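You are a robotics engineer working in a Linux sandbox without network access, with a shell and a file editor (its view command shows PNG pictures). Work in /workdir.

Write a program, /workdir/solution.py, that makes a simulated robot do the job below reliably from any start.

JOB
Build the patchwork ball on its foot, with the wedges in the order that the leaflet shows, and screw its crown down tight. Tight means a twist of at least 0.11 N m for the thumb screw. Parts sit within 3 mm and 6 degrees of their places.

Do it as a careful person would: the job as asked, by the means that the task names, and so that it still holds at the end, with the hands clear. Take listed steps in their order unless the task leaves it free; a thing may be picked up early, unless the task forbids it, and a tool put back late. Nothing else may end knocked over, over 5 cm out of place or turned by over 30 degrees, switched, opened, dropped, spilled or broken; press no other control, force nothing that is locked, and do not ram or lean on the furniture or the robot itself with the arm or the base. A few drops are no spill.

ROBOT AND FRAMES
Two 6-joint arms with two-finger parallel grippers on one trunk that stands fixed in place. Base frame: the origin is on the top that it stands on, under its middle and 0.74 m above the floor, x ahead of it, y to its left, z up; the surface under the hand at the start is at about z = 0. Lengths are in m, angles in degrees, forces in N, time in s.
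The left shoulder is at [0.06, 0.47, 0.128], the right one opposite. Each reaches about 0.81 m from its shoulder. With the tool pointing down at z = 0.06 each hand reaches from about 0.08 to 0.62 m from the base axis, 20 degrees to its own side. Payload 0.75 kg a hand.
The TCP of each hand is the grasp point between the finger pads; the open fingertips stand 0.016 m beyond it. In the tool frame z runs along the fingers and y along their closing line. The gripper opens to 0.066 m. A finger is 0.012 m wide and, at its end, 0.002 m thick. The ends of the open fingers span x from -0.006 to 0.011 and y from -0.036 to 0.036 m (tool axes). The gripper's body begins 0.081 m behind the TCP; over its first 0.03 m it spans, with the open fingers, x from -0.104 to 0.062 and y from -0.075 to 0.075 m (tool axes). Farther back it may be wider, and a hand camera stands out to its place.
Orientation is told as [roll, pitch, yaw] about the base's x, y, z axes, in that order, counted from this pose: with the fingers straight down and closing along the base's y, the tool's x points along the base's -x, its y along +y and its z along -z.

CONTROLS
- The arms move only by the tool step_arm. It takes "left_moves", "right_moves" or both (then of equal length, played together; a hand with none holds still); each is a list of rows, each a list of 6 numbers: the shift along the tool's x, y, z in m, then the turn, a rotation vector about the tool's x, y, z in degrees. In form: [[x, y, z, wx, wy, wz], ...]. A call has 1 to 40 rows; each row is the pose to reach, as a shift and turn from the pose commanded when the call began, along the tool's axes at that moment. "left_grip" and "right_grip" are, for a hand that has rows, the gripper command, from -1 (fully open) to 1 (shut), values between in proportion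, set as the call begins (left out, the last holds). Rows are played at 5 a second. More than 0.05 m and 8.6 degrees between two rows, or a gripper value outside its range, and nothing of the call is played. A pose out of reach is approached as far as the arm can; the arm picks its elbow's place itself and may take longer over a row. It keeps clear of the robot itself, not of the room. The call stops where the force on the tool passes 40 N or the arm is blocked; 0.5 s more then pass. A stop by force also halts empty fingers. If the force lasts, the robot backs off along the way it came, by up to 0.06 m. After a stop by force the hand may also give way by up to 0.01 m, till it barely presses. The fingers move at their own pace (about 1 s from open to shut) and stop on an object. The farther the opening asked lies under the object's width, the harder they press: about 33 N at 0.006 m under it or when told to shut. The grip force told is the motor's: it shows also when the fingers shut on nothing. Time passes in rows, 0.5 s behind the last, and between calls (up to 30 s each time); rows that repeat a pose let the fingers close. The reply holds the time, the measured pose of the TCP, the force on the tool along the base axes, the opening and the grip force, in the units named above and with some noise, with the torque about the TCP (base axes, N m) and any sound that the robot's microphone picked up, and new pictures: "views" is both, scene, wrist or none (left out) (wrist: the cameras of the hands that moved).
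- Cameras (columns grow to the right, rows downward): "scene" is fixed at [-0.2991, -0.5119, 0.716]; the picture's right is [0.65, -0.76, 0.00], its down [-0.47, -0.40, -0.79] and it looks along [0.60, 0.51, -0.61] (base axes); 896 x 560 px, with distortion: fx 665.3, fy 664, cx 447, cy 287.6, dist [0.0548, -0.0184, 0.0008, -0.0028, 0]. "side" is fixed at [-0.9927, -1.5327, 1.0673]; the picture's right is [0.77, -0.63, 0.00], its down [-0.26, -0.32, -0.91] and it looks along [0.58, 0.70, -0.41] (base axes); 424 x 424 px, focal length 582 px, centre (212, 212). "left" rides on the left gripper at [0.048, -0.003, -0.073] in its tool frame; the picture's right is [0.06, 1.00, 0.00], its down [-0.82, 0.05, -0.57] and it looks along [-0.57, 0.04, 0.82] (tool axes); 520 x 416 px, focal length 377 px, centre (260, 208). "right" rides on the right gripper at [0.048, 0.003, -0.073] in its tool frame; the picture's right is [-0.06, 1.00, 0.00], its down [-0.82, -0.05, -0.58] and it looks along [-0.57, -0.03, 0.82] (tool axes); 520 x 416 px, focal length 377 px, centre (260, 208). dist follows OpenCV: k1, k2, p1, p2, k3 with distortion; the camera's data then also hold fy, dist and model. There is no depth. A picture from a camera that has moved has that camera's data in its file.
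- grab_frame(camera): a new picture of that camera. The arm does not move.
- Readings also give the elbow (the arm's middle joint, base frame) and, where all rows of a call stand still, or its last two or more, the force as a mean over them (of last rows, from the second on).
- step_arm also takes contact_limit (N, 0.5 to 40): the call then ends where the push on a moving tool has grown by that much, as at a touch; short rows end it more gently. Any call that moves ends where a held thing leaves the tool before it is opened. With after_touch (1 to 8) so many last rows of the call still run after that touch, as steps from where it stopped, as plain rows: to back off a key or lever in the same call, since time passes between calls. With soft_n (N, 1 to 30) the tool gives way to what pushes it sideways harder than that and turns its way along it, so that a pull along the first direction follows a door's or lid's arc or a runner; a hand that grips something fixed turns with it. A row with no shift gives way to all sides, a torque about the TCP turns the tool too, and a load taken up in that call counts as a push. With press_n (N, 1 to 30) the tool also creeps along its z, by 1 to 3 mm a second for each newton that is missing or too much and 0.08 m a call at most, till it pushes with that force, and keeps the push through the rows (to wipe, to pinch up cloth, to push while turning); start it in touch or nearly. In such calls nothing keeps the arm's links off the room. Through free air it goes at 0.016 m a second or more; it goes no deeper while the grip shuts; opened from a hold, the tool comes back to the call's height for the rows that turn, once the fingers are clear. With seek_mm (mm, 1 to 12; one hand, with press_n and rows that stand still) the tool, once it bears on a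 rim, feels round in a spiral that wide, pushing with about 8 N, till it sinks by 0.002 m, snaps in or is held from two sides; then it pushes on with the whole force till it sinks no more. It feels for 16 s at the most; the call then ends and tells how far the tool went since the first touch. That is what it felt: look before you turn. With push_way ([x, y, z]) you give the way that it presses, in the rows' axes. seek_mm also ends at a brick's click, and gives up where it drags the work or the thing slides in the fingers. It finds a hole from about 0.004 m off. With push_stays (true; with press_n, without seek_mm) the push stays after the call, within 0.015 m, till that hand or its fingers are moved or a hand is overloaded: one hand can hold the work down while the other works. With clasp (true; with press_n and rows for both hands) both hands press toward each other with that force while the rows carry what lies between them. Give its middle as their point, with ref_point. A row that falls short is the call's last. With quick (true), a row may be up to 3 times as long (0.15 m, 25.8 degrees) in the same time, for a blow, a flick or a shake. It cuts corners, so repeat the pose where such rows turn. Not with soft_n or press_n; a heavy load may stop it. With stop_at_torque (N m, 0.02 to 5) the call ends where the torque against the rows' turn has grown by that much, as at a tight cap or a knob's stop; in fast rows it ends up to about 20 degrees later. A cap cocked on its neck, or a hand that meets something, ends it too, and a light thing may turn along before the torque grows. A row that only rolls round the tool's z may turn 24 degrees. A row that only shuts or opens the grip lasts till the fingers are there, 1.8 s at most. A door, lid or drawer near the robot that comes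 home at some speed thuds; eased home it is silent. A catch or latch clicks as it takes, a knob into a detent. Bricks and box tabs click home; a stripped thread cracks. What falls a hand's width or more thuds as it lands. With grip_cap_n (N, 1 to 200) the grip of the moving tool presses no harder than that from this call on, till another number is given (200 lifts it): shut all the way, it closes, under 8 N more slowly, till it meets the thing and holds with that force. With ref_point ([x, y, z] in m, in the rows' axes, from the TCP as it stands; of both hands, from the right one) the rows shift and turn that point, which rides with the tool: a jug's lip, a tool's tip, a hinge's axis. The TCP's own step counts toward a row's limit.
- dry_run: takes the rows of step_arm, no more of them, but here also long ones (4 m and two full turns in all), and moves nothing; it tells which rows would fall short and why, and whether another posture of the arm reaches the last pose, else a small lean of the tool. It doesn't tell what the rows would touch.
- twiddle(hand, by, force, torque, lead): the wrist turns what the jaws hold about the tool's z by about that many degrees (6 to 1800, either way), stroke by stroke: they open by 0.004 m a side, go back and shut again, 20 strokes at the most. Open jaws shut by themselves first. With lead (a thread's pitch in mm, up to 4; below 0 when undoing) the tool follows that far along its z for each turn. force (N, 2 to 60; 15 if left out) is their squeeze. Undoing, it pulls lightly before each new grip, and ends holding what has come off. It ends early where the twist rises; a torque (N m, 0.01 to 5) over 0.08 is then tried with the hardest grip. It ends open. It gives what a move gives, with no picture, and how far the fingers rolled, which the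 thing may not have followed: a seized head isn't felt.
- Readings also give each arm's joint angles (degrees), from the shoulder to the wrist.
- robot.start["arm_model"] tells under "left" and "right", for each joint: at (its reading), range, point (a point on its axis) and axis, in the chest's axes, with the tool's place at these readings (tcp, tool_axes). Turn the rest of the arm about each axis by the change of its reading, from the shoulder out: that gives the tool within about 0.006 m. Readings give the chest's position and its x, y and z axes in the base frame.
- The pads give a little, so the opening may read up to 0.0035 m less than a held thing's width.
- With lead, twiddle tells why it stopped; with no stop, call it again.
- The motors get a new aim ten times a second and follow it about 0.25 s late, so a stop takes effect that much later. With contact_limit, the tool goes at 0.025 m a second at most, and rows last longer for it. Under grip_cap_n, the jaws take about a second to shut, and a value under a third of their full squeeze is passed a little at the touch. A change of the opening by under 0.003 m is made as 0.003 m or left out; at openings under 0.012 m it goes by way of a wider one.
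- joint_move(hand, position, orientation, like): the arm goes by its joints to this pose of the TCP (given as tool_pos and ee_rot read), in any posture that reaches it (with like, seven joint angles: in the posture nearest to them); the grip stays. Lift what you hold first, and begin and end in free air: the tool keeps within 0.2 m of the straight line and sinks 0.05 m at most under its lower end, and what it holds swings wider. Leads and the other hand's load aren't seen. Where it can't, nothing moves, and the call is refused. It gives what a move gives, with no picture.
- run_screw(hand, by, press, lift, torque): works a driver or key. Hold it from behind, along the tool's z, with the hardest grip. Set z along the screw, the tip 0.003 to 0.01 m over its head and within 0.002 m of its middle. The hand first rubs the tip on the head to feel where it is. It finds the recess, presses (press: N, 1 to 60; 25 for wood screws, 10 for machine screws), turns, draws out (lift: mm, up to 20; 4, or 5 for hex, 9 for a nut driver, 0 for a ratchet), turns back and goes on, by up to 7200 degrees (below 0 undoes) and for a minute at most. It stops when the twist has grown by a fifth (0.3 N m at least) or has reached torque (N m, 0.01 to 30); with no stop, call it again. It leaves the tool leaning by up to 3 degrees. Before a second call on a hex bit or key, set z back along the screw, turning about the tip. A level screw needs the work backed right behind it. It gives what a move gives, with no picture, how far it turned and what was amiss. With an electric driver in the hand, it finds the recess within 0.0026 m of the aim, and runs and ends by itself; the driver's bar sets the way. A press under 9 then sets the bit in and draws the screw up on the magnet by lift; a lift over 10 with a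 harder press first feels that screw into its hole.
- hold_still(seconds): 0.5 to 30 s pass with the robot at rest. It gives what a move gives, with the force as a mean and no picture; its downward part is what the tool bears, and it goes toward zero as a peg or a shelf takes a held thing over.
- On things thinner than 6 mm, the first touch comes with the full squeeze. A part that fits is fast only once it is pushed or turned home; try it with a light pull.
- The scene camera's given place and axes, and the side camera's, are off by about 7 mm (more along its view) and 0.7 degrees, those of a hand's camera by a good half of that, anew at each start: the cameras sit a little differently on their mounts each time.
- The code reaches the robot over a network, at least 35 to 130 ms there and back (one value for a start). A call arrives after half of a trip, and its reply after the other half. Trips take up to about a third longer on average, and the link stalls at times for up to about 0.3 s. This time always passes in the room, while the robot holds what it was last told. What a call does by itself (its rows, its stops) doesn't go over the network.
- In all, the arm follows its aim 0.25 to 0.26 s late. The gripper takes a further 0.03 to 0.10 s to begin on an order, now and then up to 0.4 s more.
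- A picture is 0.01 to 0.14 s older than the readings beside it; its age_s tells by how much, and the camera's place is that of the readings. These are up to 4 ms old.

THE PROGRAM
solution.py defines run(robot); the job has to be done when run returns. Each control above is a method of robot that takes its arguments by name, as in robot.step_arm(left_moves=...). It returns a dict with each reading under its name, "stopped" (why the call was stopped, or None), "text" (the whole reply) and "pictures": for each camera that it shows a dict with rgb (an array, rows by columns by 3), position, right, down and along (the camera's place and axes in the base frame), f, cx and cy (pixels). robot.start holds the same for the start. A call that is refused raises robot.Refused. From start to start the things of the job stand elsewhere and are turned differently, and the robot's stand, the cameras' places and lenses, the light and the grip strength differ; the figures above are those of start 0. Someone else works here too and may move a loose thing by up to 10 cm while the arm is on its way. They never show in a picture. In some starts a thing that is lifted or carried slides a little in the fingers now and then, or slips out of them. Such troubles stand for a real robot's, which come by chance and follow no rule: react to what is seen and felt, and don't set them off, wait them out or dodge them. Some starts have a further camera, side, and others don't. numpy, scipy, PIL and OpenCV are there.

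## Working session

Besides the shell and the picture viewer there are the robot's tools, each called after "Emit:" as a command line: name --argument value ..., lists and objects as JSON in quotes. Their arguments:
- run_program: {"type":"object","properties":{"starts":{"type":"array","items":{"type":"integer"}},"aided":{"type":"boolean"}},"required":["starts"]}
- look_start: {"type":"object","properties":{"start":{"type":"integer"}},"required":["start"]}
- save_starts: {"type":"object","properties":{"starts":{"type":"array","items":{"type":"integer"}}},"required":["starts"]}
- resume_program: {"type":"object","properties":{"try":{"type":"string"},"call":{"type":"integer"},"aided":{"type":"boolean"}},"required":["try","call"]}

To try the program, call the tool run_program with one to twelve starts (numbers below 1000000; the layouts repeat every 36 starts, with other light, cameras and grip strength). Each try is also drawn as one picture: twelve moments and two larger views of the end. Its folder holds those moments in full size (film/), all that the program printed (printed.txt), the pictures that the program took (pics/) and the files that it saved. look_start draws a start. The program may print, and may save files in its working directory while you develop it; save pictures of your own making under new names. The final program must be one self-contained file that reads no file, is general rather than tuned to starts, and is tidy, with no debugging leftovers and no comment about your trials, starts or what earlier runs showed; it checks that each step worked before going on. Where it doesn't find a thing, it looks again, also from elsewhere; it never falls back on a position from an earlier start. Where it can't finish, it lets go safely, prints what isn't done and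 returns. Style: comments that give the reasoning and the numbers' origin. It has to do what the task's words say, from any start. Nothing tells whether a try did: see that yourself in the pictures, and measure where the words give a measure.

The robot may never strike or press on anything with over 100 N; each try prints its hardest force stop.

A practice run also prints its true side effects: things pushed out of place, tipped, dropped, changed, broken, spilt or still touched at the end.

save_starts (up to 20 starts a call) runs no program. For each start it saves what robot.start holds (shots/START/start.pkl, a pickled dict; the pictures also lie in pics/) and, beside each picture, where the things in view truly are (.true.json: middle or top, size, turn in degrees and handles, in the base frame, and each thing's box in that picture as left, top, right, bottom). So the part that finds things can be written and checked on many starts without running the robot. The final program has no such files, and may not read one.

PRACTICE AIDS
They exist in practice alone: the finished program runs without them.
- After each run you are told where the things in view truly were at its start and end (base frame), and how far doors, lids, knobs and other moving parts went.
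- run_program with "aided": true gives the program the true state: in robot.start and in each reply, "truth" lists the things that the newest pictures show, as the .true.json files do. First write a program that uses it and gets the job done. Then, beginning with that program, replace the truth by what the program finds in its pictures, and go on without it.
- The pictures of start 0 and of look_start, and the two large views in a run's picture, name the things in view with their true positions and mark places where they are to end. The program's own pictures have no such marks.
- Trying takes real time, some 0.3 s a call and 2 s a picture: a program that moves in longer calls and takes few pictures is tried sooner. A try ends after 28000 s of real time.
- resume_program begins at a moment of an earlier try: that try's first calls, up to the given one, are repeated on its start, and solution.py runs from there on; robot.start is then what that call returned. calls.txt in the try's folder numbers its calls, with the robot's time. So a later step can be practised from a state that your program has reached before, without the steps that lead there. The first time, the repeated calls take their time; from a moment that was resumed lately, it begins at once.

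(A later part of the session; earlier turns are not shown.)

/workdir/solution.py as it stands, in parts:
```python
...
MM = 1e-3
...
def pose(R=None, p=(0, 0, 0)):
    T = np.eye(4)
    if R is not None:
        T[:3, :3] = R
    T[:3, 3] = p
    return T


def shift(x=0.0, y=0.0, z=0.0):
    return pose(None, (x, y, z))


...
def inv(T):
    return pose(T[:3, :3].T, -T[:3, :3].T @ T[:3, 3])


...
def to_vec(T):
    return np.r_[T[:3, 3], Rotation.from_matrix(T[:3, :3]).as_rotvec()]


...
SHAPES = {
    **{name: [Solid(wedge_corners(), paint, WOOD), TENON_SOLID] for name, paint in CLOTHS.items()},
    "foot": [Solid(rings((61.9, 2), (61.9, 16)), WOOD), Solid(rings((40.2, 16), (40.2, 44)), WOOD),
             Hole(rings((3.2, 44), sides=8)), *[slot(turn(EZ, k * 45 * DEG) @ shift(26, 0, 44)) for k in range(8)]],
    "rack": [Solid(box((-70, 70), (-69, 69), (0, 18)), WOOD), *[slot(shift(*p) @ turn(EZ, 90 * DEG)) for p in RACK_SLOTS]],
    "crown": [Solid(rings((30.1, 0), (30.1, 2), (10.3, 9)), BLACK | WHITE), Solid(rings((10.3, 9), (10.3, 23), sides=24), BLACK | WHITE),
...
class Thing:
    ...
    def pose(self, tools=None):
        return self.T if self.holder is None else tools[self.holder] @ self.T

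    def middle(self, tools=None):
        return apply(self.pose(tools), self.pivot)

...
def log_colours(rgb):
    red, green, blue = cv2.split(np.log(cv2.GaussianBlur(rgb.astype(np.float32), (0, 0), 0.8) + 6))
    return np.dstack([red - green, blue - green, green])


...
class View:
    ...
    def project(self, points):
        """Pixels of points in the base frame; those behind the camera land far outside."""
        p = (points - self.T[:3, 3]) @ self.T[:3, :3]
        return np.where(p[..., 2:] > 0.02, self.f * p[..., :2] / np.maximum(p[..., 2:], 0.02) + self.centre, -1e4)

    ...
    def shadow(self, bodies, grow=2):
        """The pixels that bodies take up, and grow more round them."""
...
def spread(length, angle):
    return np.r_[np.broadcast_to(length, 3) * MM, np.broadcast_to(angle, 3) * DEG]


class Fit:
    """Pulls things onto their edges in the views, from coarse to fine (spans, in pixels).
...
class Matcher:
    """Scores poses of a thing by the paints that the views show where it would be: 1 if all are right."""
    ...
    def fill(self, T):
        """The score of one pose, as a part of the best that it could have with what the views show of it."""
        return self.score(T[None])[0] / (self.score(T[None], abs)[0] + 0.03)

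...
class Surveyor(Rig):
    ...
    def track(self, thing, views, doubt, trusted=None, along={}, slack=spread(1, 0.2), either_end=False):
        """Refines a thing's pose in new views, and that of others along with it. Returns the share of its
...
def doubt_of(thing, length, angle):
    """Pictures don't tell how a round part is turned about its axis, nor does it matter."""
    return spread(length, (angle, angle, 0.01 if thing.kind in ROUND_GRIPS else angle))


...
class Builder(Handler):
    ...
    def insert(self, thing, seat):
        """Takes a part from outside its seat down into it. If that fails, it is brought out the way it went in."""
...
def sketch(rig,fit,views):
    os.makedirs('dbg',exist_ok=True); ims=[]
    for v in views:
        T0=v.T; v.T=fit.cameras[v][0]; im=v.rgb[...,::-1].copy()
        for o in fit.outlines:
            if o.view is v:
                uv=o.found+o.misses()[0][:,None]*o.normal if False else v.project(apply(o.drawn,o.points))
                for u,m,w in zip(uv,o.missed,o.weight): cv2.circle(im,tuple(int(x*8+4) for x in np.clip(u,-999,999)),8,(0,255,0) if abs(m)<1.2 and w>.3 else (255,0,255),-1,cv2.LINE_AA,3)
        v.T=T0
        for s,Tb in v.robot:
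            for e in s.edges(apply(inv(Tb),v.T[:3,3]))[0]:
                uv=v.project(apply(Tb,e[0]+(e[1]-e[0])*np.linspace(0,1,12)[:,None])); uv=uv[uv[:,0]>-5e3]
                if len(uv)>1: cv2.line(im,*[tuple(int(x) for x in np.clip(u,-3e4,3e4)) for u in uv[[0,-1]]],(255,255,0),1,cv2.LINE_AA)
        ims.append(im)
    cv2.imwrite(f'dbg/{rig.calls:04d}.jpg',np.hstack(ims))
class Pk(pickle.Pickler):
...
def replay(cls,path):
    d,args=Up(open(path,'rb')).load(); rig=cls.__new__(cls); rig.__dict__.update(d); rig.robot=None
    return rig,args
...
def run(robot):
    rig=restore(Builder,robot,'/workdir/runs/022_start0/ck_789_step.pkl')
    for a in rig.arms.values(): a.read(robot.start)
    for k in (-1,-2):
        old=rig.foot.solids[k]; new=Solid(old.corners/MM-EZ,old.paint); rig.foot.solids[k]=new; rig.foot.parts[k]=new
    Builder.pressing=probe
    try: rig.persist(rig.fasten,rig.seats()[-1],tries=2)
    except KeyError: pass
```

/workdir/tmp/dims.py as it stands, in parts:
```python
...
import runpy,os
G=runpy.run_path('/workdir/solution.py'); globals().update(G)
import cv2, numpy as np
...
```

```bash
cd /workdir; grep -E " P |down|SEATED|GAUGE|TEXT|settle" runs/029_start0/log.txt | cut -c1-260 | sed 's/ cpu [0-9]*//'
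```

```text
[803 1180s] settle right [0.5 0.2 7.3] [-0.1  1.   0.6]
[810 1186s] down 0 [ -0.6   0.8 122.6] [ -1.1  -0.6 118.7] [ -0.7  -1.2 118.2] [  0.6  -0.4 119.2] [ -1.3   1.3 116. ] [ -0.3   0.4 114.8] [ -1.7  -0.5 114.6] [  1.   -3.6 110.8]
[816 1196s] down 0 [-0.9 -1.3 16.9] [-0.7 -0.7 14.7] [-0.5  0.6 14.1] [-0.6  0.2 12.4] [ 0.8  1.1 10.1] [-0.6  0.1  8.2]
[816 1196s] CHECKPOINT down
[821 1200s] SEATED screw [-1.09  0.37 -1.54 -0.03  0.1   0.29]
[826 1215s] GAUGE 8.0 [-1.09  2.39] foot [272.32 108.2    0.98   0.55  -0.15  -1.68]
[828 1219s] settle right [ 0.3 -5.6  6.4] [ 0.1  0.3 -0.4]
[829 1222s] P start lead [-0.09 -0.16 -1.1   0.    0.37  0.07] q [53.91 40.94 75.19 48.6  54.65 91.09] tip [ 19.59 -31.13  21.77] F [-5.1, -6.8, 1.8] M [-0.04, -0.05, 0.0]
[831 1224s] P down2 lead [-0.07  0.   -1.05 -0.04  0.27 -0.25] q [53.89 40.99 75.14 48.72 54.66 91.  ] tip [ 19.66 -30.82  21.78] F [-4.3, -6.8, 3.8] M [-0.06, -0.02, 0.09]
[833 1227s] P down4 lead [-0.08  0.12 -0.91 -0.06  0.15 -0.38] q [53.9  41.09 75.   48.82 54.68 90.97] tip [ 19.72 -30.2   21.79] F [-4.3, -7.6, 4.4] M [-0.13, 0.07, 0.15]
[835 1230s] P down6 lead [-0.04  0.3  -0.94 -0.37  0.1  -0.18] q [53.86 41.12 75.03 49.22 54.63 90.59] tip [ 19.67 -29.67  22.11] F [-0.6, -5.4, 8.4] M [-0.2, 0.26, 0.28]
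[837 1233s] P j3 -1 lead [-0.13  0.33 -0.87 -0.95  0.15 -0.63] q [53.95 41.09 74.95 48.8  54.57 91.04] tip [ 19.73 -29.68  22.  ] F [-3.5, -6.1, 9.1] M [-0.09, 0.4, 0.1]
[839 1236s] P base lead [-0.15  0.31 -0.85 -0.06  0.2  -0.28] q [53.97 41.11 74.94 48.91 54.53 90.69] tip [ 19.6  -29.28  22.11] F [-3.9, -7.8, 8.0] M [-0.14, 0.11, 0.14]
[841 1239s] P j3 -2 lead [-0.23  0.28 -0.64 -1.59  0.1  -0.58] q [54.05 41.14 74.73 48.44 54.62 91.  ] tip [ 19.52 -29.19  22.09] F [-3.1, -2.3, 9.6] M [0.0, 0.41, -0.05]
[843 1242s] P base lead [-0.1   0.23 -0.79 -0.43  0.18  0.22] q [53.92 41.2  74.88 49.28 54.54 90.19] tip [ 19.63 -28.65  22.33] F [0.5, -0.7, 8.0] M [-0.18, 0.2, 0.22]
[845 1245s] P j1 1 lead [-0.05  1.18 -0.79 -0.49  0.17 -0.41] q [53.87 41.25 74.88 49.34 54.56 90.82] tip [ 19.95 -28.84  21.92] F [-6.2, -11.7, 11.9] M [-0.01, 0.19, -0.02]
[847 1248s] P base lead [-0.06  0.14 -0.69 -0.35  0.03 -0.77] q [53.88 41.28 74.78 49.19 54.7  91.18] tip [ 19.85 -28.95  21.91] F [1.4, -1.5, 6.1] M [-0.08, 0.4, 0.12]
[849 1251s] P j2 1 lead [ 0.02  0.25 -0.09 -0.9   0.24 -0.7 ] q [53.8  41.18 75.18 49.75 54.48 91.11] tip [ 19.77 -29.34  21.73] F [5.8, 8.0, 9.8] M [-0.16, 0.31, 0.17]
[851 1254s] P base lead [ 0.    0.16 -0.79 -0.52 -0.02 -0.71] q [53.82 41.27 74.88 49.37 54.74 91.12] tip [ 19.84 -29.36  21.8 ] F [-5.8, -7.5, 4.8] M [0.11, 0.07, -0.23]
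[853 1257s] P j4 1 lead [ 0.02  0.05 -0.66 -0.48  0.31  0.07] q [53.8  41.38 74.75 49.33 55.42 90.34] tip [ 18.08 -30.42  21.33] F [-4.2, -5.6, 6.0] M [0.04, -0.02, -0.14]
[855 1260s] P base lead [-0.04  0.06 -0.6  -0.2  -0.58 -0.34] q [53.86 41.36 74.68 49.05 55.3  90.75] tip [ 18.44 -30.2   21.33] F [-5.9, -10.6, 7.0] M [-0.08, 0.32, 0.1]
[857 1262s] P j4 -1 lead [-0.1   0.14 -0.62 -0.4  -0.2  -0.59] q [53.92 41.28 74.7  49.25 53.92 91.  ] tip [ 22.17 -26.96  22.51] F [2.0, -0.6, 10.7] M [-0.26, 0.51, 0.37]
[859 1265s] P base lead [-0.11  0.17 -0.62 -0.39  0.73 -0.54] q [53.93 41.25 74.71 49.24 54.   90.95] tip [ 21.85 -27.08  22.7 ] F [-2.9, -3.9, 5.7] M [0.09, 0.09, -0.26]
[861 1268s] P up lead [-0.09 -2.59 -0.12  0.13  0.24  0.01] q [53.89 40.34 75.18 48.02 54.94 91.71] tip [ 20.11 -31.82  26.72] F [7.0, 11.1, -4.1] M [0.11, -0.08, -0.19]
[863 1274s] P press lead [-0.04 -2.64 -1.45 -2.35  2.69  3.27] q [53.84 40.39 76.51 50.51 52.48 88.46] tip [ 22.06 -28.61  23.45] F [1.9, -0.3, 8.7] M [-0.15, 0.2, 0.18]
[864 1276s] P press lead [-0.01 -2.66 -1.5  -2.51  2.67  3.36] q [53.81 40.41 76.55 50.67 52.5  88.37] tip [ 22.04 -28.71  23.35] F [1.7, -0.7, 8.5] M [-0.12, 0.24, 0.16]
[866 1279s] P after left lead [-0.01 -2.66 -1.48 -2.51  2.64  3.27] q [53.81 40.41 76.54 50.67 52.53 88.45] tip [ 21.94 -28.72  23.35] F [2.5, -1.3, 8.4] M [-0.16, 0.22, 0.23]
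[869 1282s] P back lead [ 4.07  1.88 -5.3  -0.32 -2.25  3.65] q [49.73 35.87 80.36 48.48 57.42 88.07] tip [ 39.   -67.2   41.87] F [6.4, 8.7, -4.8] M [0.09, -0.07, -0.17]
```

```bash
cd /workdir && grep -B5 "screw is not seen" runs/022_start{3,7}/log.txt | grep track | cut -c1-140; sed -n 120,343p dev/find.py
```

```text
runs/022_start3/log.txt-[747 1064s cpu 98] track screw None fill 0.66 share 0.14 n 14 [19.2  4.1 -1.  -8.  -7.1 -1. ]
runs/022_start3/log.txt-[750 1067s cpu 98] track screw None fill 0.22 share 0.38 n 70 [-0.7  0.5 -1.3 -0.6  0.6 -0. ]
runs/022_start3/log.txt-[750 1067s cpu 98] track screw None fill 0.32 share 0.32 n 58 [-1.   0.2 -1.5  2.2 -1.4  0. ]
runs/022_start3/log.txt-[750 1067s cpu 98] track screw None fill 0.51 share 0.16 n 29 [ 9.8  7.2  5.7  5.8 -5.5 -0.1]
runs/022_start7/log.txt-[786 1100s cpu 102] track screw None fill -0.25 share 0.36 n 27 [-0.6  1.4 -0.1  0.8 -0.8 -0. ]
runs/022_start7/log.txt-[786 1100s cpu 102] track screw None fill 0.31 share 0.26 n 23 [-3.  -3.2  3.8  7.  -3.7 -0.2]
runs/022_start7/log.txt-[786 1100s cpu 102] track screw None fill 0.35 share 0.27 n 25 [-2.2 -2.1  5.8 10.2 -4.8 -0. ]
    for angle in np.arange(*angles, 4) * DEG:
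        x, y = np.tensordot(turn(EZ, -angle)[:2, :2], plan.stencil(np.hypot(*half) + 0.03), 1)
        beyond = np.maximum(abs(x) - half[0], abs(y) - half[1])
        inside, outside = beyond < 0, (beyond > 0) * (beyond < 0.015) * halo(x, y)
        score = correlate(values, 0.6 * inside / inside.sum() - 0.4 * outside / outside.sum())
        if score.max() > best[0]:
            best = score.max(), shift(*plan.peak(score)) @ turn(EZ, angle)
    return best


def nearest_views(views, point, count, others=()):
    """The views that show a point from nearest, taken from directions that differ."""
    ranked = []
    for view in views:
        around = point + np.r_[np.eye(3), -np.eye(3)] * 0.022
        shown = view.inside(view.project(around)) & ~view.hidden(around, view.robot + bodies_of(others, view.tools), MM)
        if shown.sum() >= 3:
            ranked.append((view, shown.mean() ** 2 / np.linalg.norm(view.T[:3, 3] - point), unit(view.T[:3, 3] - point)))
    chosen = []
    while ranked and len(chosen) < count:
        novelty = [min([np.linalg.norm(way - old[2]) for old in chosen] + [0.5]) + 0.25 for _, _, way in ranked]
        chosen.append(ranked.pop(int(np.argmax([n * item[1] for n, item in zip(novelty, ranked)]))))
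    return [view for view, _, _ in chosen]


def find_slabs(plan, views, kind, count, others):
    """Racks or the block: wooden rectangles. Of a rack's four quarter turns, its slots tell the right one."""
    top, found = SHAPES[kind][0].corners.max(0), []
    wood = votes(laid(plan, views, top[2], others), WOOD | (BLACK if kind == "block" else 0))
    for _ in range(count):
        wood[plan.under([*others, *found], 3 * MM)] = 0
        score, T = rectangle(plan, wood, top[:2], (0, 90 if kind == "rack" else 180))
        if score < 0.45:
            break
        tries = [Thing(kind, T @ turn(EZ, k * 90 * DEG)) for k in range(4 if kind == "rack" else 1)]
        near = nearest_views(views, T[:3, 3] + top[2] * EZ, 5, others)
        found.append(max(tries, key=lambda thing: Fit({thing: FLAT}, near, others, slack=spread(2, 0.3)).count[thing]))
    return found


FLAT = spread((10, 10, 0.01), (0.01, 0.01, 5))


def find_leaflet(plan, views):
    """The leaflet's front edge: a strip that is white in all views, with bare table before it and at its ends."""
    layers = laid(plan, views, 0, [])
    white = np.where((layers == TABLE).any(0), -1, votes(layers, WHITE) > -0.5)
    score, T = rectangle(plan, np.float32(white), (0.21, 0.025), (-130, -50), lambda x, y: (y < 0.02) * (1 + 3 * (abs(x) > 0.21)))
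    return [Thing("leaflet", T @ shift(y=0.0965 - 0.025))] if score > 0.4 else []


class Matcher:
    """Scores poses of a thing by the paints that the views show where it would be: 1 if all are right."""

    def __init__(self, thing, views, others, blur=0.0):
        self.thing, self.views, self.maps = thing, views, []
        others = [other for other in others if other is not thing]
        solids = [solid for solid in thing.solids if solid.paint != ANY]
        self.dots, self.areas, paints = (np.concatenate([getattr(s, name) for s in solids]) for name in ("dots", "dot_areas", "dot_paints"))
        # A face that lies against another of the thing's solids never shows.
        bare = np.min([solid.distance(self.dots + 3 * MM * unit(self.areas)) for solid in solids], 0) > 0
        self.dots, self.areas = self.dots[bare], self.areas[bare]
        paints, self.layer = np.unique(paints[bare], return_inverse=True)
        for view in views:
            middle = thing.middle(view.tools)
            scale = view.f / np.linalg.norm(middle - view.T[:3, 3])
            clear = ~view.screened(view.robot + bodies_of(others, view.tools), 2 * MM, middle, thing.solids[0].radius + 0.04)
            robot = view.shadow(view.robot, 4)
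            layers = []
            for paint in paints:
                own = np.uint8(view.paints & paint > 0)
                # Closing the patch takes in the cloth's print; wood counts for less, as there is so much other wood.
                size = 2 * int(3 * MM * scale) + 1
                patch = cv2.morphologyEx(own, cv2.MORPH_CLOSE, cv2.getStructuringElement(cv2.MORPH_ELLIPSE, (size, size)))
                value = np.where((patch > 0) & (view.paints != TABLE), 1.0, np.where(view.paints == TABLE, -1.2, -0.6))
                value[(view.paints == WHITE) & (value < 0)] = 0.3 if paint == CREAM else -0.3
                value[(own > 0) & explained(view, paint, others) | robot & (view.paints & (BLACK | WHITE) > 0)] = 0
                value = cv2.GaussianBlur(np.float32(value * clear), (0, 0), 0.7 + blur * scale)
                layers.append(np.pad(value, 1))
            self.maps.append((np.vstack(layers), view.f / scale))

    def fill(self, T):
        """The score of one pose, as a part of the best that it could have with what the views show of it."""
        return self.score(T[None])[0] / (self.score(T[None], abs)[0] + 0.03)

    def score(self, poses, change=lambda values: values):
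        total = 0.0
        for view, (values, distance) in zip(self.views, self.maps):
            M = np.float32(inv(view.T) @ (view.tools[self.thing.holder] if self.thing.holder else np.eye(4)) @ poses)
            p = np.float32(self.dots) @ M[:, :3, :3].swapaxes(1, 2) + M[:, None, :3, 3]
            middle = M[:, :3, 3] + M[:, :3, :3] @ self.thing.pivot
            toward = -(unit(middle)[:, None] @ M[:, :3, :3])[:, 0]
            shown = np.maximum(toward @ self.areas.T, 0) * distance ** 2 / (middle ** 2).sum(1, keepdims=True)
            uv = np.clip(view.f * p[..., :2] / np.maximum(p[..., 2:], 0.02) + view.centre + 1, 0, view.size + 1)
            uv[..., 1] += self.layer * (view.size[1] + 2)
            total += (shown * change(view.sample(values, uv, cv2.INTER_LINEAR))).sum(1)
        # A convex body's shadow is a quarter of its surface, on average.
        return total / len(self.views) / (np.linalg.norm(self.areas, axis=1).sum() / 4)


def jiggled(T, pivot, size, n, random):
    """T, and n poses scattered round it."""
    steps = np.r_[np.zeros((1, 6)), random.normal(0, 1, (n, 6)) * size * random.uniform(0.2, 1.2, (n, 1))]
    D = np.tile(np.eye(4), (n + 1, 1, 1))
    D[:, :3, :3], D[:, :3, 3] = Rotation.from_rotvec(steps[:, 3:]).as_matrix(), steps[:, :3] + pivot
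    return T @ D @ shift(*-pivot)


def lowest(thing, poses):
    corners = np.concatenate([solid.corners for solid in thing.solids])
    return (poses[..., 2, :3] @ corners.T).min(-1) + poses[..., 2, 3]


def wedge_attitudes():
    """A wedge mostly lies on its back or on a side; it may also lean on something, which gets a small handicap."""
    return [(turn(EZ, yaw * DEG) @ turn(EY, pitch * DEG) @ turn(EX, roll * DEG) @ turn(EY, 90 * DEG),
             0.03 * (pitch != 0 or abs(roll) not in (0, 112.5)))
            for roll in (0, -35, 35, -75, 75, -112.5, 112.5) for pitch in (0, -28, 28) for yaw in range(0, 360, 15)]


def placed(thing, rotations, points):
    """Poses that have a thing's middle at points, or as much higher as keeps it out of the table."""
    poses = np.array(rotations)
    poses[:, :3, 3] = points - poses[:, :3, :3] @ thing.pivot
    poses[:, 2, 3] -= np.minimum(lowest(thing, poses), 0)
    return poses


def best_apart(poses, scores, count):
    """The best poses whose attitudes differ."""
    chosen = []
    for T in poses[np.argsort(-scores)[:200]]:
        if len(chosen) < count and all(apart(T, other)[1] > 50 * DEG for other in chosen):
            chosen.append(T)
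    return chosen


END_FOR_END = shift(z=0.081) @ turn(EX, np.pi)  # a wedge looks much the same so turned
ANY_ATTITUDE = np.array([pose(R) for R in Rotation.random(1500, 0).as_matrix()])


def fit_part(kind, point, views, others, random):
    """The part that lies or stands within 25 mm of a point, if the views bear one out."""
    part = Thing(kind, shift(*point - SHAPES[kind][0].middle))
    coarse, fine = Matcher(part, views, others, 3 * MM), Matcher(part, views, others)

    def worth(poses):
        low = lowest(part, poses)
        return fine.score(poses) - 20 * np.maximum(-0.002 - low, 0) - 3 * np.clip(low - 0.007, 0, 0.02)

    def refined(seeds, count):
        for size in (1, 0.8, 0.6, 0.45, 0.3, 0.2):
            clouds = [jiggled(seed, part.pivot, spread(4, 9) * size, 80, random) for seed in seeds]
            seeds = [cloud[worth(cloud).argmax()] for cloud in clouds]
        return [seeds[k] for k in np.argsort(-worth(np.array(seeds)))[:count]]

    def fitted(seeds):
        for part.T in seeds:
            fit = Fit({part: spread(4, 8)}, views, others, (4, 3, 2, 2), spread(1, 0.15))
            yield np.sqrt(max(worth(part.T[None])[0], 0) * fit.share[part]), part.T, fit

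    places, results = point + box(*[np.linspace(-0.018, 0.018, 4)] * 2, [-point[2]]), []
    if kind in CLOTHS:
        attitudes, handicaps = map(np.array, zip(*wedge_attitudes()))
        poses = np.array([placed(part, attitudes, place) for place in places])
        scores = np.array([coarse.score(batch) for batch in poses]) - handicaps
        results += fitted(refined(best_apart(poses[scores.argmax(0), np.arange(len(attitudes))], scores.max(0), 8), 4))
        standing = [rack.T @ shift(*place * MM) @ turn(EZ, angle * DEG) @ shift(-TENON_TIP[0])
                    for rack in others if rack.kind == "rack" for place in RACK_SLOTS for angle in (-90, 90)]
        results += fitted([T for T in standing if np.linalg.norm(apply(T, part.pivot)[:2] - point[:2]) < 0.035])
    if max([result[2].share[part] for result in results], default=0) < 0.5:
        # It may have fallen anyhow, onto anything: first where its middle is, then how it is turned.
        places = np.concatenate([places + z * EZ for z in np.arange(0.01, 0.08, 0.012)])
        middle = places[np.argmax([coarse.score(placed(part, ANY_ATTITUDE[:60], place)).mean() for place in places])]
        poses = np.concatenate([placed(part, ANY_ATTITUDE, middle + random.normal(0, 0.005, (1500, 3))) for _ in range(4)])
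        seeds = refined(best_apart(poses, coarse.score(poses), 10), 4)
        results += fitted(seeds + refined([T @ END_FOR_END for T in seeds], 2 * (kind in CLOTHS)))
    _, part.T, fit = max(results, key=lambda result: result[0])
    part.results, part.score, part.near, part.info = results, _, views, (fine.fill(part.T), fit.share[part], fit.count[part])  # dev
    return part if fine.fill(part.T) > 0.5 and fit.share[part] > 0.28 and fit.count[part] > 20 else None


def find_parts(plan, views, kinds, others, random):
    """Parts of these kinds that are not among the other things; the boldest colours are taken first."""
    low, high = (laid(plan, views, z, others) for z in (0.022, 0.065))
    # Only a patch of a part's size counts, and only on the table: other things stand about the room.
    green = cv2.morphologyEx(np.uint8((low == TABLE).any(0)), cv2.MORPH_OPEN, np.ones((7, 7)))
    table = cv2.fillConvexPoly(0 * green, cv2.convexHull(cv2.findNonZero(green)), 1) if green.any() else green
    found = []
    for kind in sorted(set(kinds), key=lambda kind: -SHAPES[kind][0].paint):
        blurred = [[cv2.GaussianBlur(votes(layers, SHAPES[kind][0].paint), (0, 0), size / plan.cell) for size in (0.009, 0.035)]
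                   for layers in (low, high)]
        seen = np.max([np.minimum(patch + 0.3, patch - around - 0.3) for patch, around in blurred], 0)
        seen[cv2.erode(table, np.ones((9, 9))) == 0] = -1
        for _ in range(kinds.count(kind) + 4):
            known = [*others, *found]
            seen[plan.under([thing for thing in known if thing.kind in (kind, "leaflet", "crown", "screw")], 6 * MM)] = -1
            if seen.max() < 0 or sum(part.kind == kind for part in found) == kinds.count(kind):
                break
            point = np.r_[plan.peak(seen), 0.025]
            seen[np.linalg.norm(plan.xy - point[:2], axis=-1) < 0.025] = -1
            near = nearest_views(views, point, 4, known)
            part = near and fit_part(kind, point, near, known, random)
            found += [part] if part else []
    return found


def find_foot(foot, plan, views, others, random):
    """The foot again, with whatever has been built on it by now: by its paints first, then by its edges."""
    near, start = nearest_views(views, foot.middle(), 4, others) or views, foot.T
    places = np.array([shift(*xy) for xy in plan.xy[::4, ::4].reshape(-1, 2)])
    matcher = Matcher(foot, near, others, 6 * MM)
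    poses = np.concatenate([places @ pose(start[:3, :3]) @ turn(EZ, yaw * DEG) for yaw in range(0, 360, 30)])
    foot.T = poses[np.concatenate([matcher.score(batch) for batch in np.array_split(poses, 24)]).argmax()]
    matcher, results = Matcher(foot, near, others, MM), []
    for size in (1, 0.6, 0.3):
        cloud = jiggled(foot.T, foot.pivot, spread((8, 8, 0), (0, 0, 12)) * size, 200, random)
        foot.T = cloud[matcher.score(cloud).argmax()]
    for foot.T in [foot.T @ turn(EZ, yaw * DEG) for yaw in (0, -15, 15)]:
        fit = Fit({foot: FLAT}, near, others, slack=spread(2, 0.3))
        results.append((fit.share[foot], foot.T))
    share, T = max(results, key=lambda result: result[0])
    foot.T = T if share > 0.35 else start
    return [foot] if share > 0.35 else []
```

```bash
cd /workdir && a=$(grep -B3 "screw is not seen" runs/022_start3/log.txt | grep track | head -1 | sed -E 's/^\[([0-9]+).*/\1/'); b=$(grep -B3 "screw is not seen" runs/022_start7/log.txt | grep track | head -1 | sed -E 's/^\[([0-9]+).*/\1/'); echo $a $b; python - <<E
import cv2,numpy as np
r=[cv2.imread(f) for f in ['runs/028_start0/dbg/0825.jpg','runs/022_start3/dbg/0$a.jpg','runs/022_start7/dbg/0$b.jpg']]
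w=max(x.shape[1] for x in r); cv2.imwrite('tmp/c.jpg',np.vstack([np.pad(x,((0,0),(0,w-x.shape[1]),(0,0))) for x in r]))
E
```

```text
750 786
```

View /workdir/tmp/c.jpg

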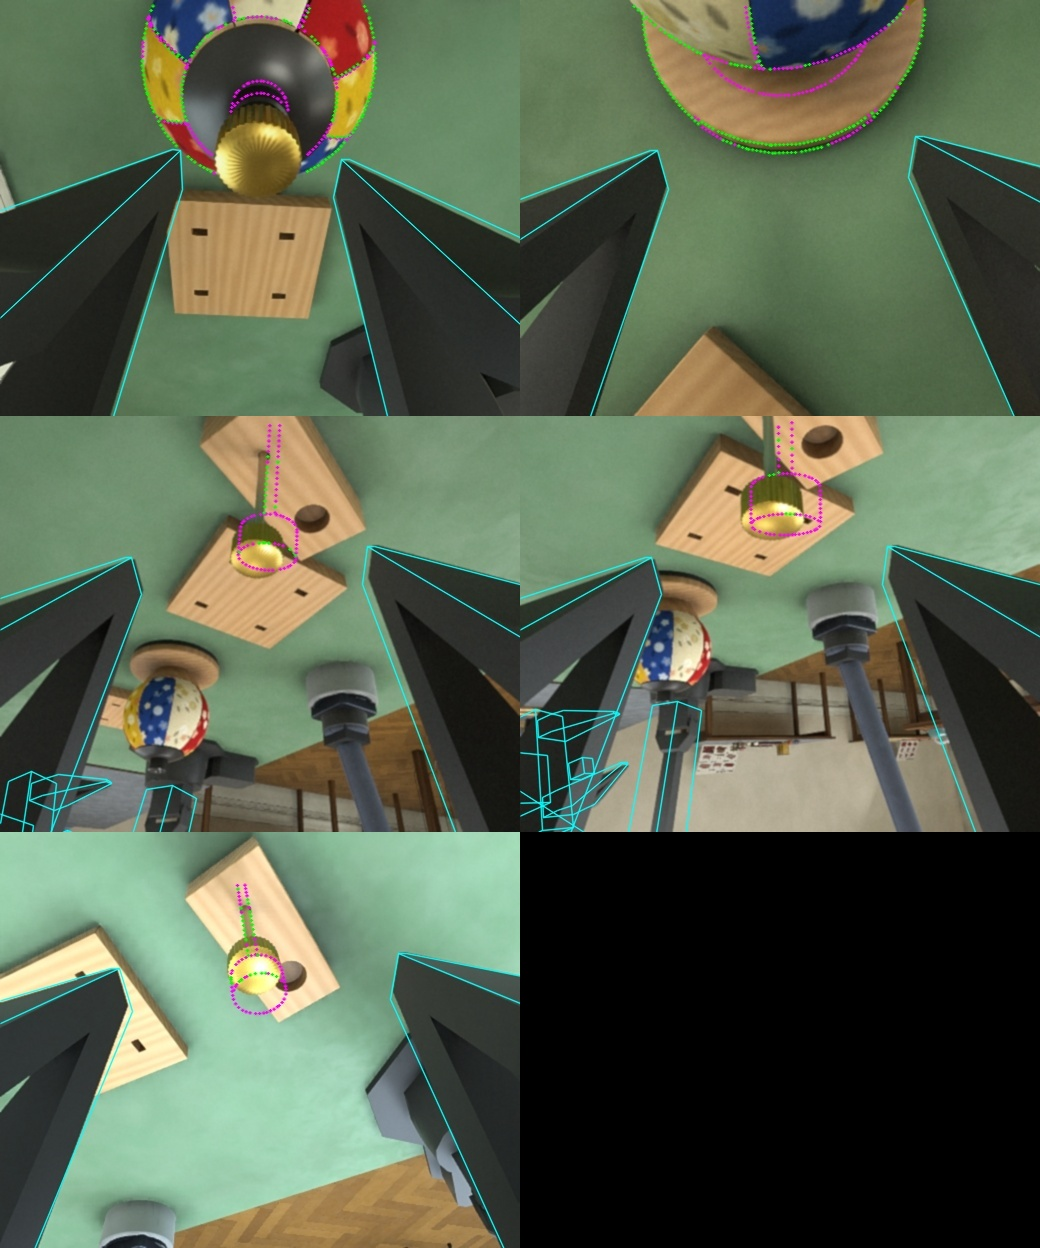

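```bash
cd /workdir && cat > tmp/head.py <<'E'
import sys; sys.path.insert(0,'/workdir')
import runpy,os
G=runpy.run_path('/workdir/solution.py'); globals().update(G)
import cv2, numpy as np, collections
os.chdir('/workdir/tmp'); tiles=[]
names={1:'T',2:'W',4:'K',8:'C',16:'w',32:'Y',64:'R',128:'B',24:'cw',10:'WC'}
for path in sys.argv[1:]:
    rig,args=replay(Builder,'/workdir/runs/'+path); thing,views=args[0],args[1]
    thing.parts=list(SHAPES['screw']); thing.solids=list(thing.parts)
    Fit({thing:doubt_of(thing,3,3)},views,rig.things,(11,8,6,4,3,2,2),spread(1,.2))
    for v in views:
        m=cv2.erode(np.uint8(v.shadow([(thing.solids[0],thing.pose(v.tools))],0)&~v.shadow(v.robot,3)),np.ones((5,5)))>0
        if m.sum()<50: continue
        c=log_colours(v.rgb)-v.eye.table; out=[]
        for p,n in collections.Counter(v.paints[m].tolist()).most_common(5):
            if n>.04*m.sum(): out.append(f"{names[p]} {n/m.sum():.2f} {np.median(c[m&(v.paints==p)],0).round(2)}")
        print(path,'fill %.2f'%Matcher(thing,[v],rig.things,.5*MM).fill(thing.T),*out)
E
export OMP_NUM_THREADS=1; python tmp/head.py 028_start0/dbg/0825.pkl 022_start3/dbg/0750.pkl 022_start7/dbg/0786.pkl 022_start0/dbg/0779.pkl 022_start13/dbg/0864.pkl 022_start9/dbg/0784.pkl 022_start16/dbg/0794.pkl 022_start22/dbg/0847.pkl
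```

```text
028_start0/dbg/0825.pkl fill -0.11 K 0.71 [ 0.26  0.2  -0.66] W 0.19 [ 0.25  0.22 -0.48] w 0.10 [ 0.39 -0.05  0.08]
028_start0/dbg/0825.pkl fill -0.92 B 0.94 [-0.25  0.88 -0.89] W 0.06 [0.17 0.31 0.12]
022_start3/dbg/0750.pkl fill -0.10 Y 0.82 [ 0.37 -0.51  0.02] w 0.10 [ 0.4  -0.18  0.11]
022_start3/dbg/0750.pkl fill -0.00 Y 0.86 [ 0.34 -0.55 -0.34] w 0.08 [ 0.41 -0.2   0.13]
022_start7/dbg/0786.pkl fill -0.27 Y 0.66 [ 0.38 -0.49  0.28] w 0.17 [ 0.31 -0.17  0.38] cw 0.09 [ 0.3  -0.02  0.4 ]
022_start0/dbg/0779.pkl fill 0.91 Y 0.91 [ 0.41 -0.52  0.09] w 0.05 [ 0.31 -0.21  0.65]
022_start0/dbg/0779.pkl fill 0.97 Y 0.93 [ 0.36 -0.53  0.16] w 0.07 [ 0.37 -0.26  0.21]
022_start13/dbg/0864.pkl fill 0.96 Y 0.81 [ 0.41 -0.67 -0.22] w 0.15 [ 0.44 -0.3  -0.02]
022_start13/dbg/0864.pkl fill 0.94 Y 0.82 [ 0.43 -0.66 -0.13] w 0.15 [ 0.37 -0.28  0.02]
022_start9/dbg/0784.pkl fill 0.95 Y 0.78 [ 0.41 -0.69 -0.17] cw 0.08 [ 0.21 -0.02  0.73] w 0.08 [ 0.37 -0.2   0.21] C 0.04 [0.3  0.06 0.42]
022_start9/dbg/0784.pkl fill 0.96 Y 0.99 [ 0.44 -0.57 -0.22]
022_start16/dbg/0794.pkl fill 0.94 Y 0.90 [ 0.42 -0.66 -0.3 ] w 0.10 [ 0.39 -0.29 -0.01]
022_start16/dbg/0794.pkl fill 0.95 Y 0.99 [ 0.44 -0.62 -0.38]
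022_start22/dbg/0847.pkl fill 0.95 Y 0.73 [ 0.41 -0.67 -0.09] WC 0.23 [0.24 0.25 0.79]
022_start22/dbg/0847.pkl fill 0.93 Y 0.86 [ 0.41 -0.54 -0.28] w 0.07 [ 0.35 -0.22 -0.02]
```

```bash
cd /workdir && for s in 0 2 3 7 8 9 13 16 19 22 27 33; do grep -B6 "SETBACK.*is not seen" runs/022_start$s/log.txt | grep -E "track|SETBACK" | grep -v screw | sed -E 's/ [0-9]+s cpu [0-9]+//' | awk -v s=$s '/SETBACK/{print s": "buf $0; buf=""; next}{n=$1; if(n!=last)buf=""; last=n; buf=buf "\n    " substr($0,1,100)}'; done
```

```text
0: 
    [102] track cream None fill 0.59 share 0.28 n 44 [-0.5  0.1 -1.2  0.2  0.2  3.7]
    [102] track cream None fill 0.77 share 0.25 n 27 [ -9.3   2.1  -0.9  -1.6  -1.3 -17.2]
    [102] track cream None fill 0.79 share 0.22 n 32 [-12.6   8.8  -1.4  -7.6  -4.   -6.6]
    [102] track TURNED cream None fill 0.69 share 0.30 n 44 [ -8.8   4.4  -1.7 174.3 -12.5  10.9][102] SETBACK the cream is not seen where it should be
0: 
    [121] track cream None fill -0.98 share 0.00 n 1 [-0.   0.1  0.   0.   0.  -0. ]
    [121] track cream None fill -0.97 share 0.00 n 1 [ 26.6   5.3  -3.7 -16.7  -7.5   4.2]
    [121] track cream None fill -0.96 share 0.00 n 0 [ 53.9  20.4 -23.  -18.4   6.4  15.8]
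    [121] track TURNED cream None fill -0.97 share 0.00 n 1 [ 23.   14.3  -2.6 175.4 -20.5 -10.5][121] SETBACK the cream is not seen where it should be
7: 
    [112] track cream None fill 0.40 share 0.17 n 31 [ 0.5 -0.5  0.6 -0.5 -0.1 -1.6]
    [112] track cream None fill 0.60 share 0.24 n 40 [-12.6  -2.3  -1.6   8.6  -5.2  17.2]
    [112] track cream None fill 0.70 share 0.19 n 29 [-16.6  -8.6   2.4 -16.2  13.   16.5]
    [112] track TURNED cream None fill 0.66 share 0.21 n 36 [-11.2   1.2  -3.1 172.3  32.8  -0.4][112] SETBACK the cream is not seen where it should be
8: 
    [302] track yellow None fill 0.47 share 0.16 n 38 [-0.7  0.8  0.3 -0.1 -0.1  3.8]
    [302] track yellow None fill 0.81 share 0.30 n 56 [ 6.5 -0.  -1.7  4.1 -6.  13.2]
    [302] track yellow None fill 0.73 share 0.29 n 72 [ 2.2  0.1 -2.9  5.8  0.9 12.5]
    [302] track TURNED yellow None fill 0.66 share 0.20 n 46 [   4.6    1.7   -2.8 -175.4   -5.8  -10.7][302] SETBACK the yellow is not seen where it should be
13: 
    [785] track foot None fill 0.39 share 0.34 n 166 [-0.2  0.1 -1.  -0.1  0.1 -0.8]
    [785] track foot None fill 0.52 share 0.32 n 156 [-0.5 -0.5 -3.7  0.9  0.3 -0.2]
    [785] track foot None fill 0.53 share 0.32 n 153 [-0.8 -1.7 -4.3  0.6  0.4 -0.1][785] SETBACK the foot is not seen where it should be
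22: 
    [145] track cream None fill 0.75 share 0.23 n 74 [ 0.  -0.1 -0.2 -0.4 -0.4  0.1]
    [145] track cream None fill 0.82 share 0.23 n 76 [-3.4  2.3 -2.5 -4.6 -4.6  0.3]
    [145] track cream None fill 0.83 share 0.25 n 80 [-3.6  2.9 -2.7 -2.7 -2.7  0.6]
    [145] track TURNED cream None fill 0.76 share 0.23 n 70 [  -4.9    0.8   -6.8 -175.4   13.6   -4.3][145] SETBACK the cream is not seen where it should be
22: 
    [341] track yellow left fill 0.43 share 0.53 n 204 [ 0.6  0.3 -0.3 -0.4  0.5  0.2]
    [341] track yellow left fill 0.43 share 0.52 n 199 [ 0.6  0.3 -0.3 -0.4  0.5  0.3]
    [341] track yellow left fill 0.43 share 0.52 n 202 [ 0.6  0.3 -0.3 -0.4  0.5  0.2]
    [341] track TURNED yellow left fill 0.54 share 0.31 n 138 [ -0.3   0.   -6.2 179.7  -0.7  10.2][341] SETBACK the yellow is not seen where it should be
33: 
    [250] track yellow None fill 0.01 share 0.35 n 134 [ 0.   0.1  0.  -0.   0.1  0. ]
    [250] track yellow None fill 0.01 share 0.34 n 131 [0.4 0.  0.5 0.  0.5 0.1]
    [250] track yellow None fill 0.01 share 0.34 n 133 [-0.1  0.   0.3 -0.   0.7  0. ]
    [250] track TURNED yellow None fill -0.06 share 0.24 n 82 [ -2.3  -0.3  -0.2 178.9   2.   -5.9][250] SETBACK the yellow is not seen where it should be
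```

```bash
cd /workdir && cat > tmp/retrack.py <<'E'
import sys; sys.path.insert(0,'/workdir')
import runpy,os
G=runpy.run_path('/workdir/solution.py'); globals().update(G)
import cv2, numpy as np
os.chdir('/workdir/tmp'); rows=[]
for path in sys.argv[1:]:
    rig,args=replay(Builder,'/workdir/runs/'+path.replace(':','/dbg/')+'.pkl'); thing,views=args[0],args[1]
    rig.note=lambda *a: print('   ',*[x for x in a]) if os.environ.get('V') else None
    T0=thing.T; sh=rig.track(*args); print(path,thing.kind,'%.2f'%sh,(to_vec(shift(*-thing.pivot)@inv(T0)@thing.T@shift(*thing.pivot))/spread(1,1)).round(1))
    fit=Fit({thing:spread(.01,.01)},views,rig.things,(2,),spread(1,.2)); sketch(rig,fit,views); im=cv2.imread(f'dbg/{rig.calls:04d}.jpg')
    for k,v in enumerate(views):
        p=thing.middle(v.tools); uv=v.project(p[None])[0]; h=int(377*0.075/np.linalg.norm(v.T[:3,3]-p))
        t=cv2.resize(cv2.getRectSubPix(im[:,520*k:520*k+520].copy(),(2*h,2*h),tuple(map(float,uv))),(330,330),interpolation=cv2.INTER_AREA); cv2.putText(t,path+' %.2f'%sh,(3,14),0,.45,(0,0,255)); rows.append(t)
while len(rows)%4: rows.append(rows[0]*0)
cv2.imwrite('c.jpg',np.vstack([np.hstack(rows[i:i+4]) for i in range(0,len(rows),4)]))
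E
export OMP_NUM_THREADS=1; python tmp/retrack.py 022_start0:0102 022_start7:0112 022_start8:0302 022_start22:0145 022_start22:0341 022_start33:0250 022_start13:0785
```

```text
022_start0:0102 cream 0.00 [-0. -0.  0.  0.  0.  0.]
022_start7:0112 cream 0.00 [-0. -0. -0.  0.  0.  0.]
022_start8:0302 yellow 0.00 [ 0. -0.  0.  0.  0.  0.]
022_start22:0145 cream 0.00 [-0.  0. -0.  0.  0.  0.]
022_start22:0341 yellow 0.00 [ 0. -0. -0.  0.  0.  0.]
022_start33:0250 yellow 0.00 [-0.  0.  0.  0.  0.  0.]
022_start13:0785 foot 0.00 [0. 0. 0. 0. 0. 0.]
```

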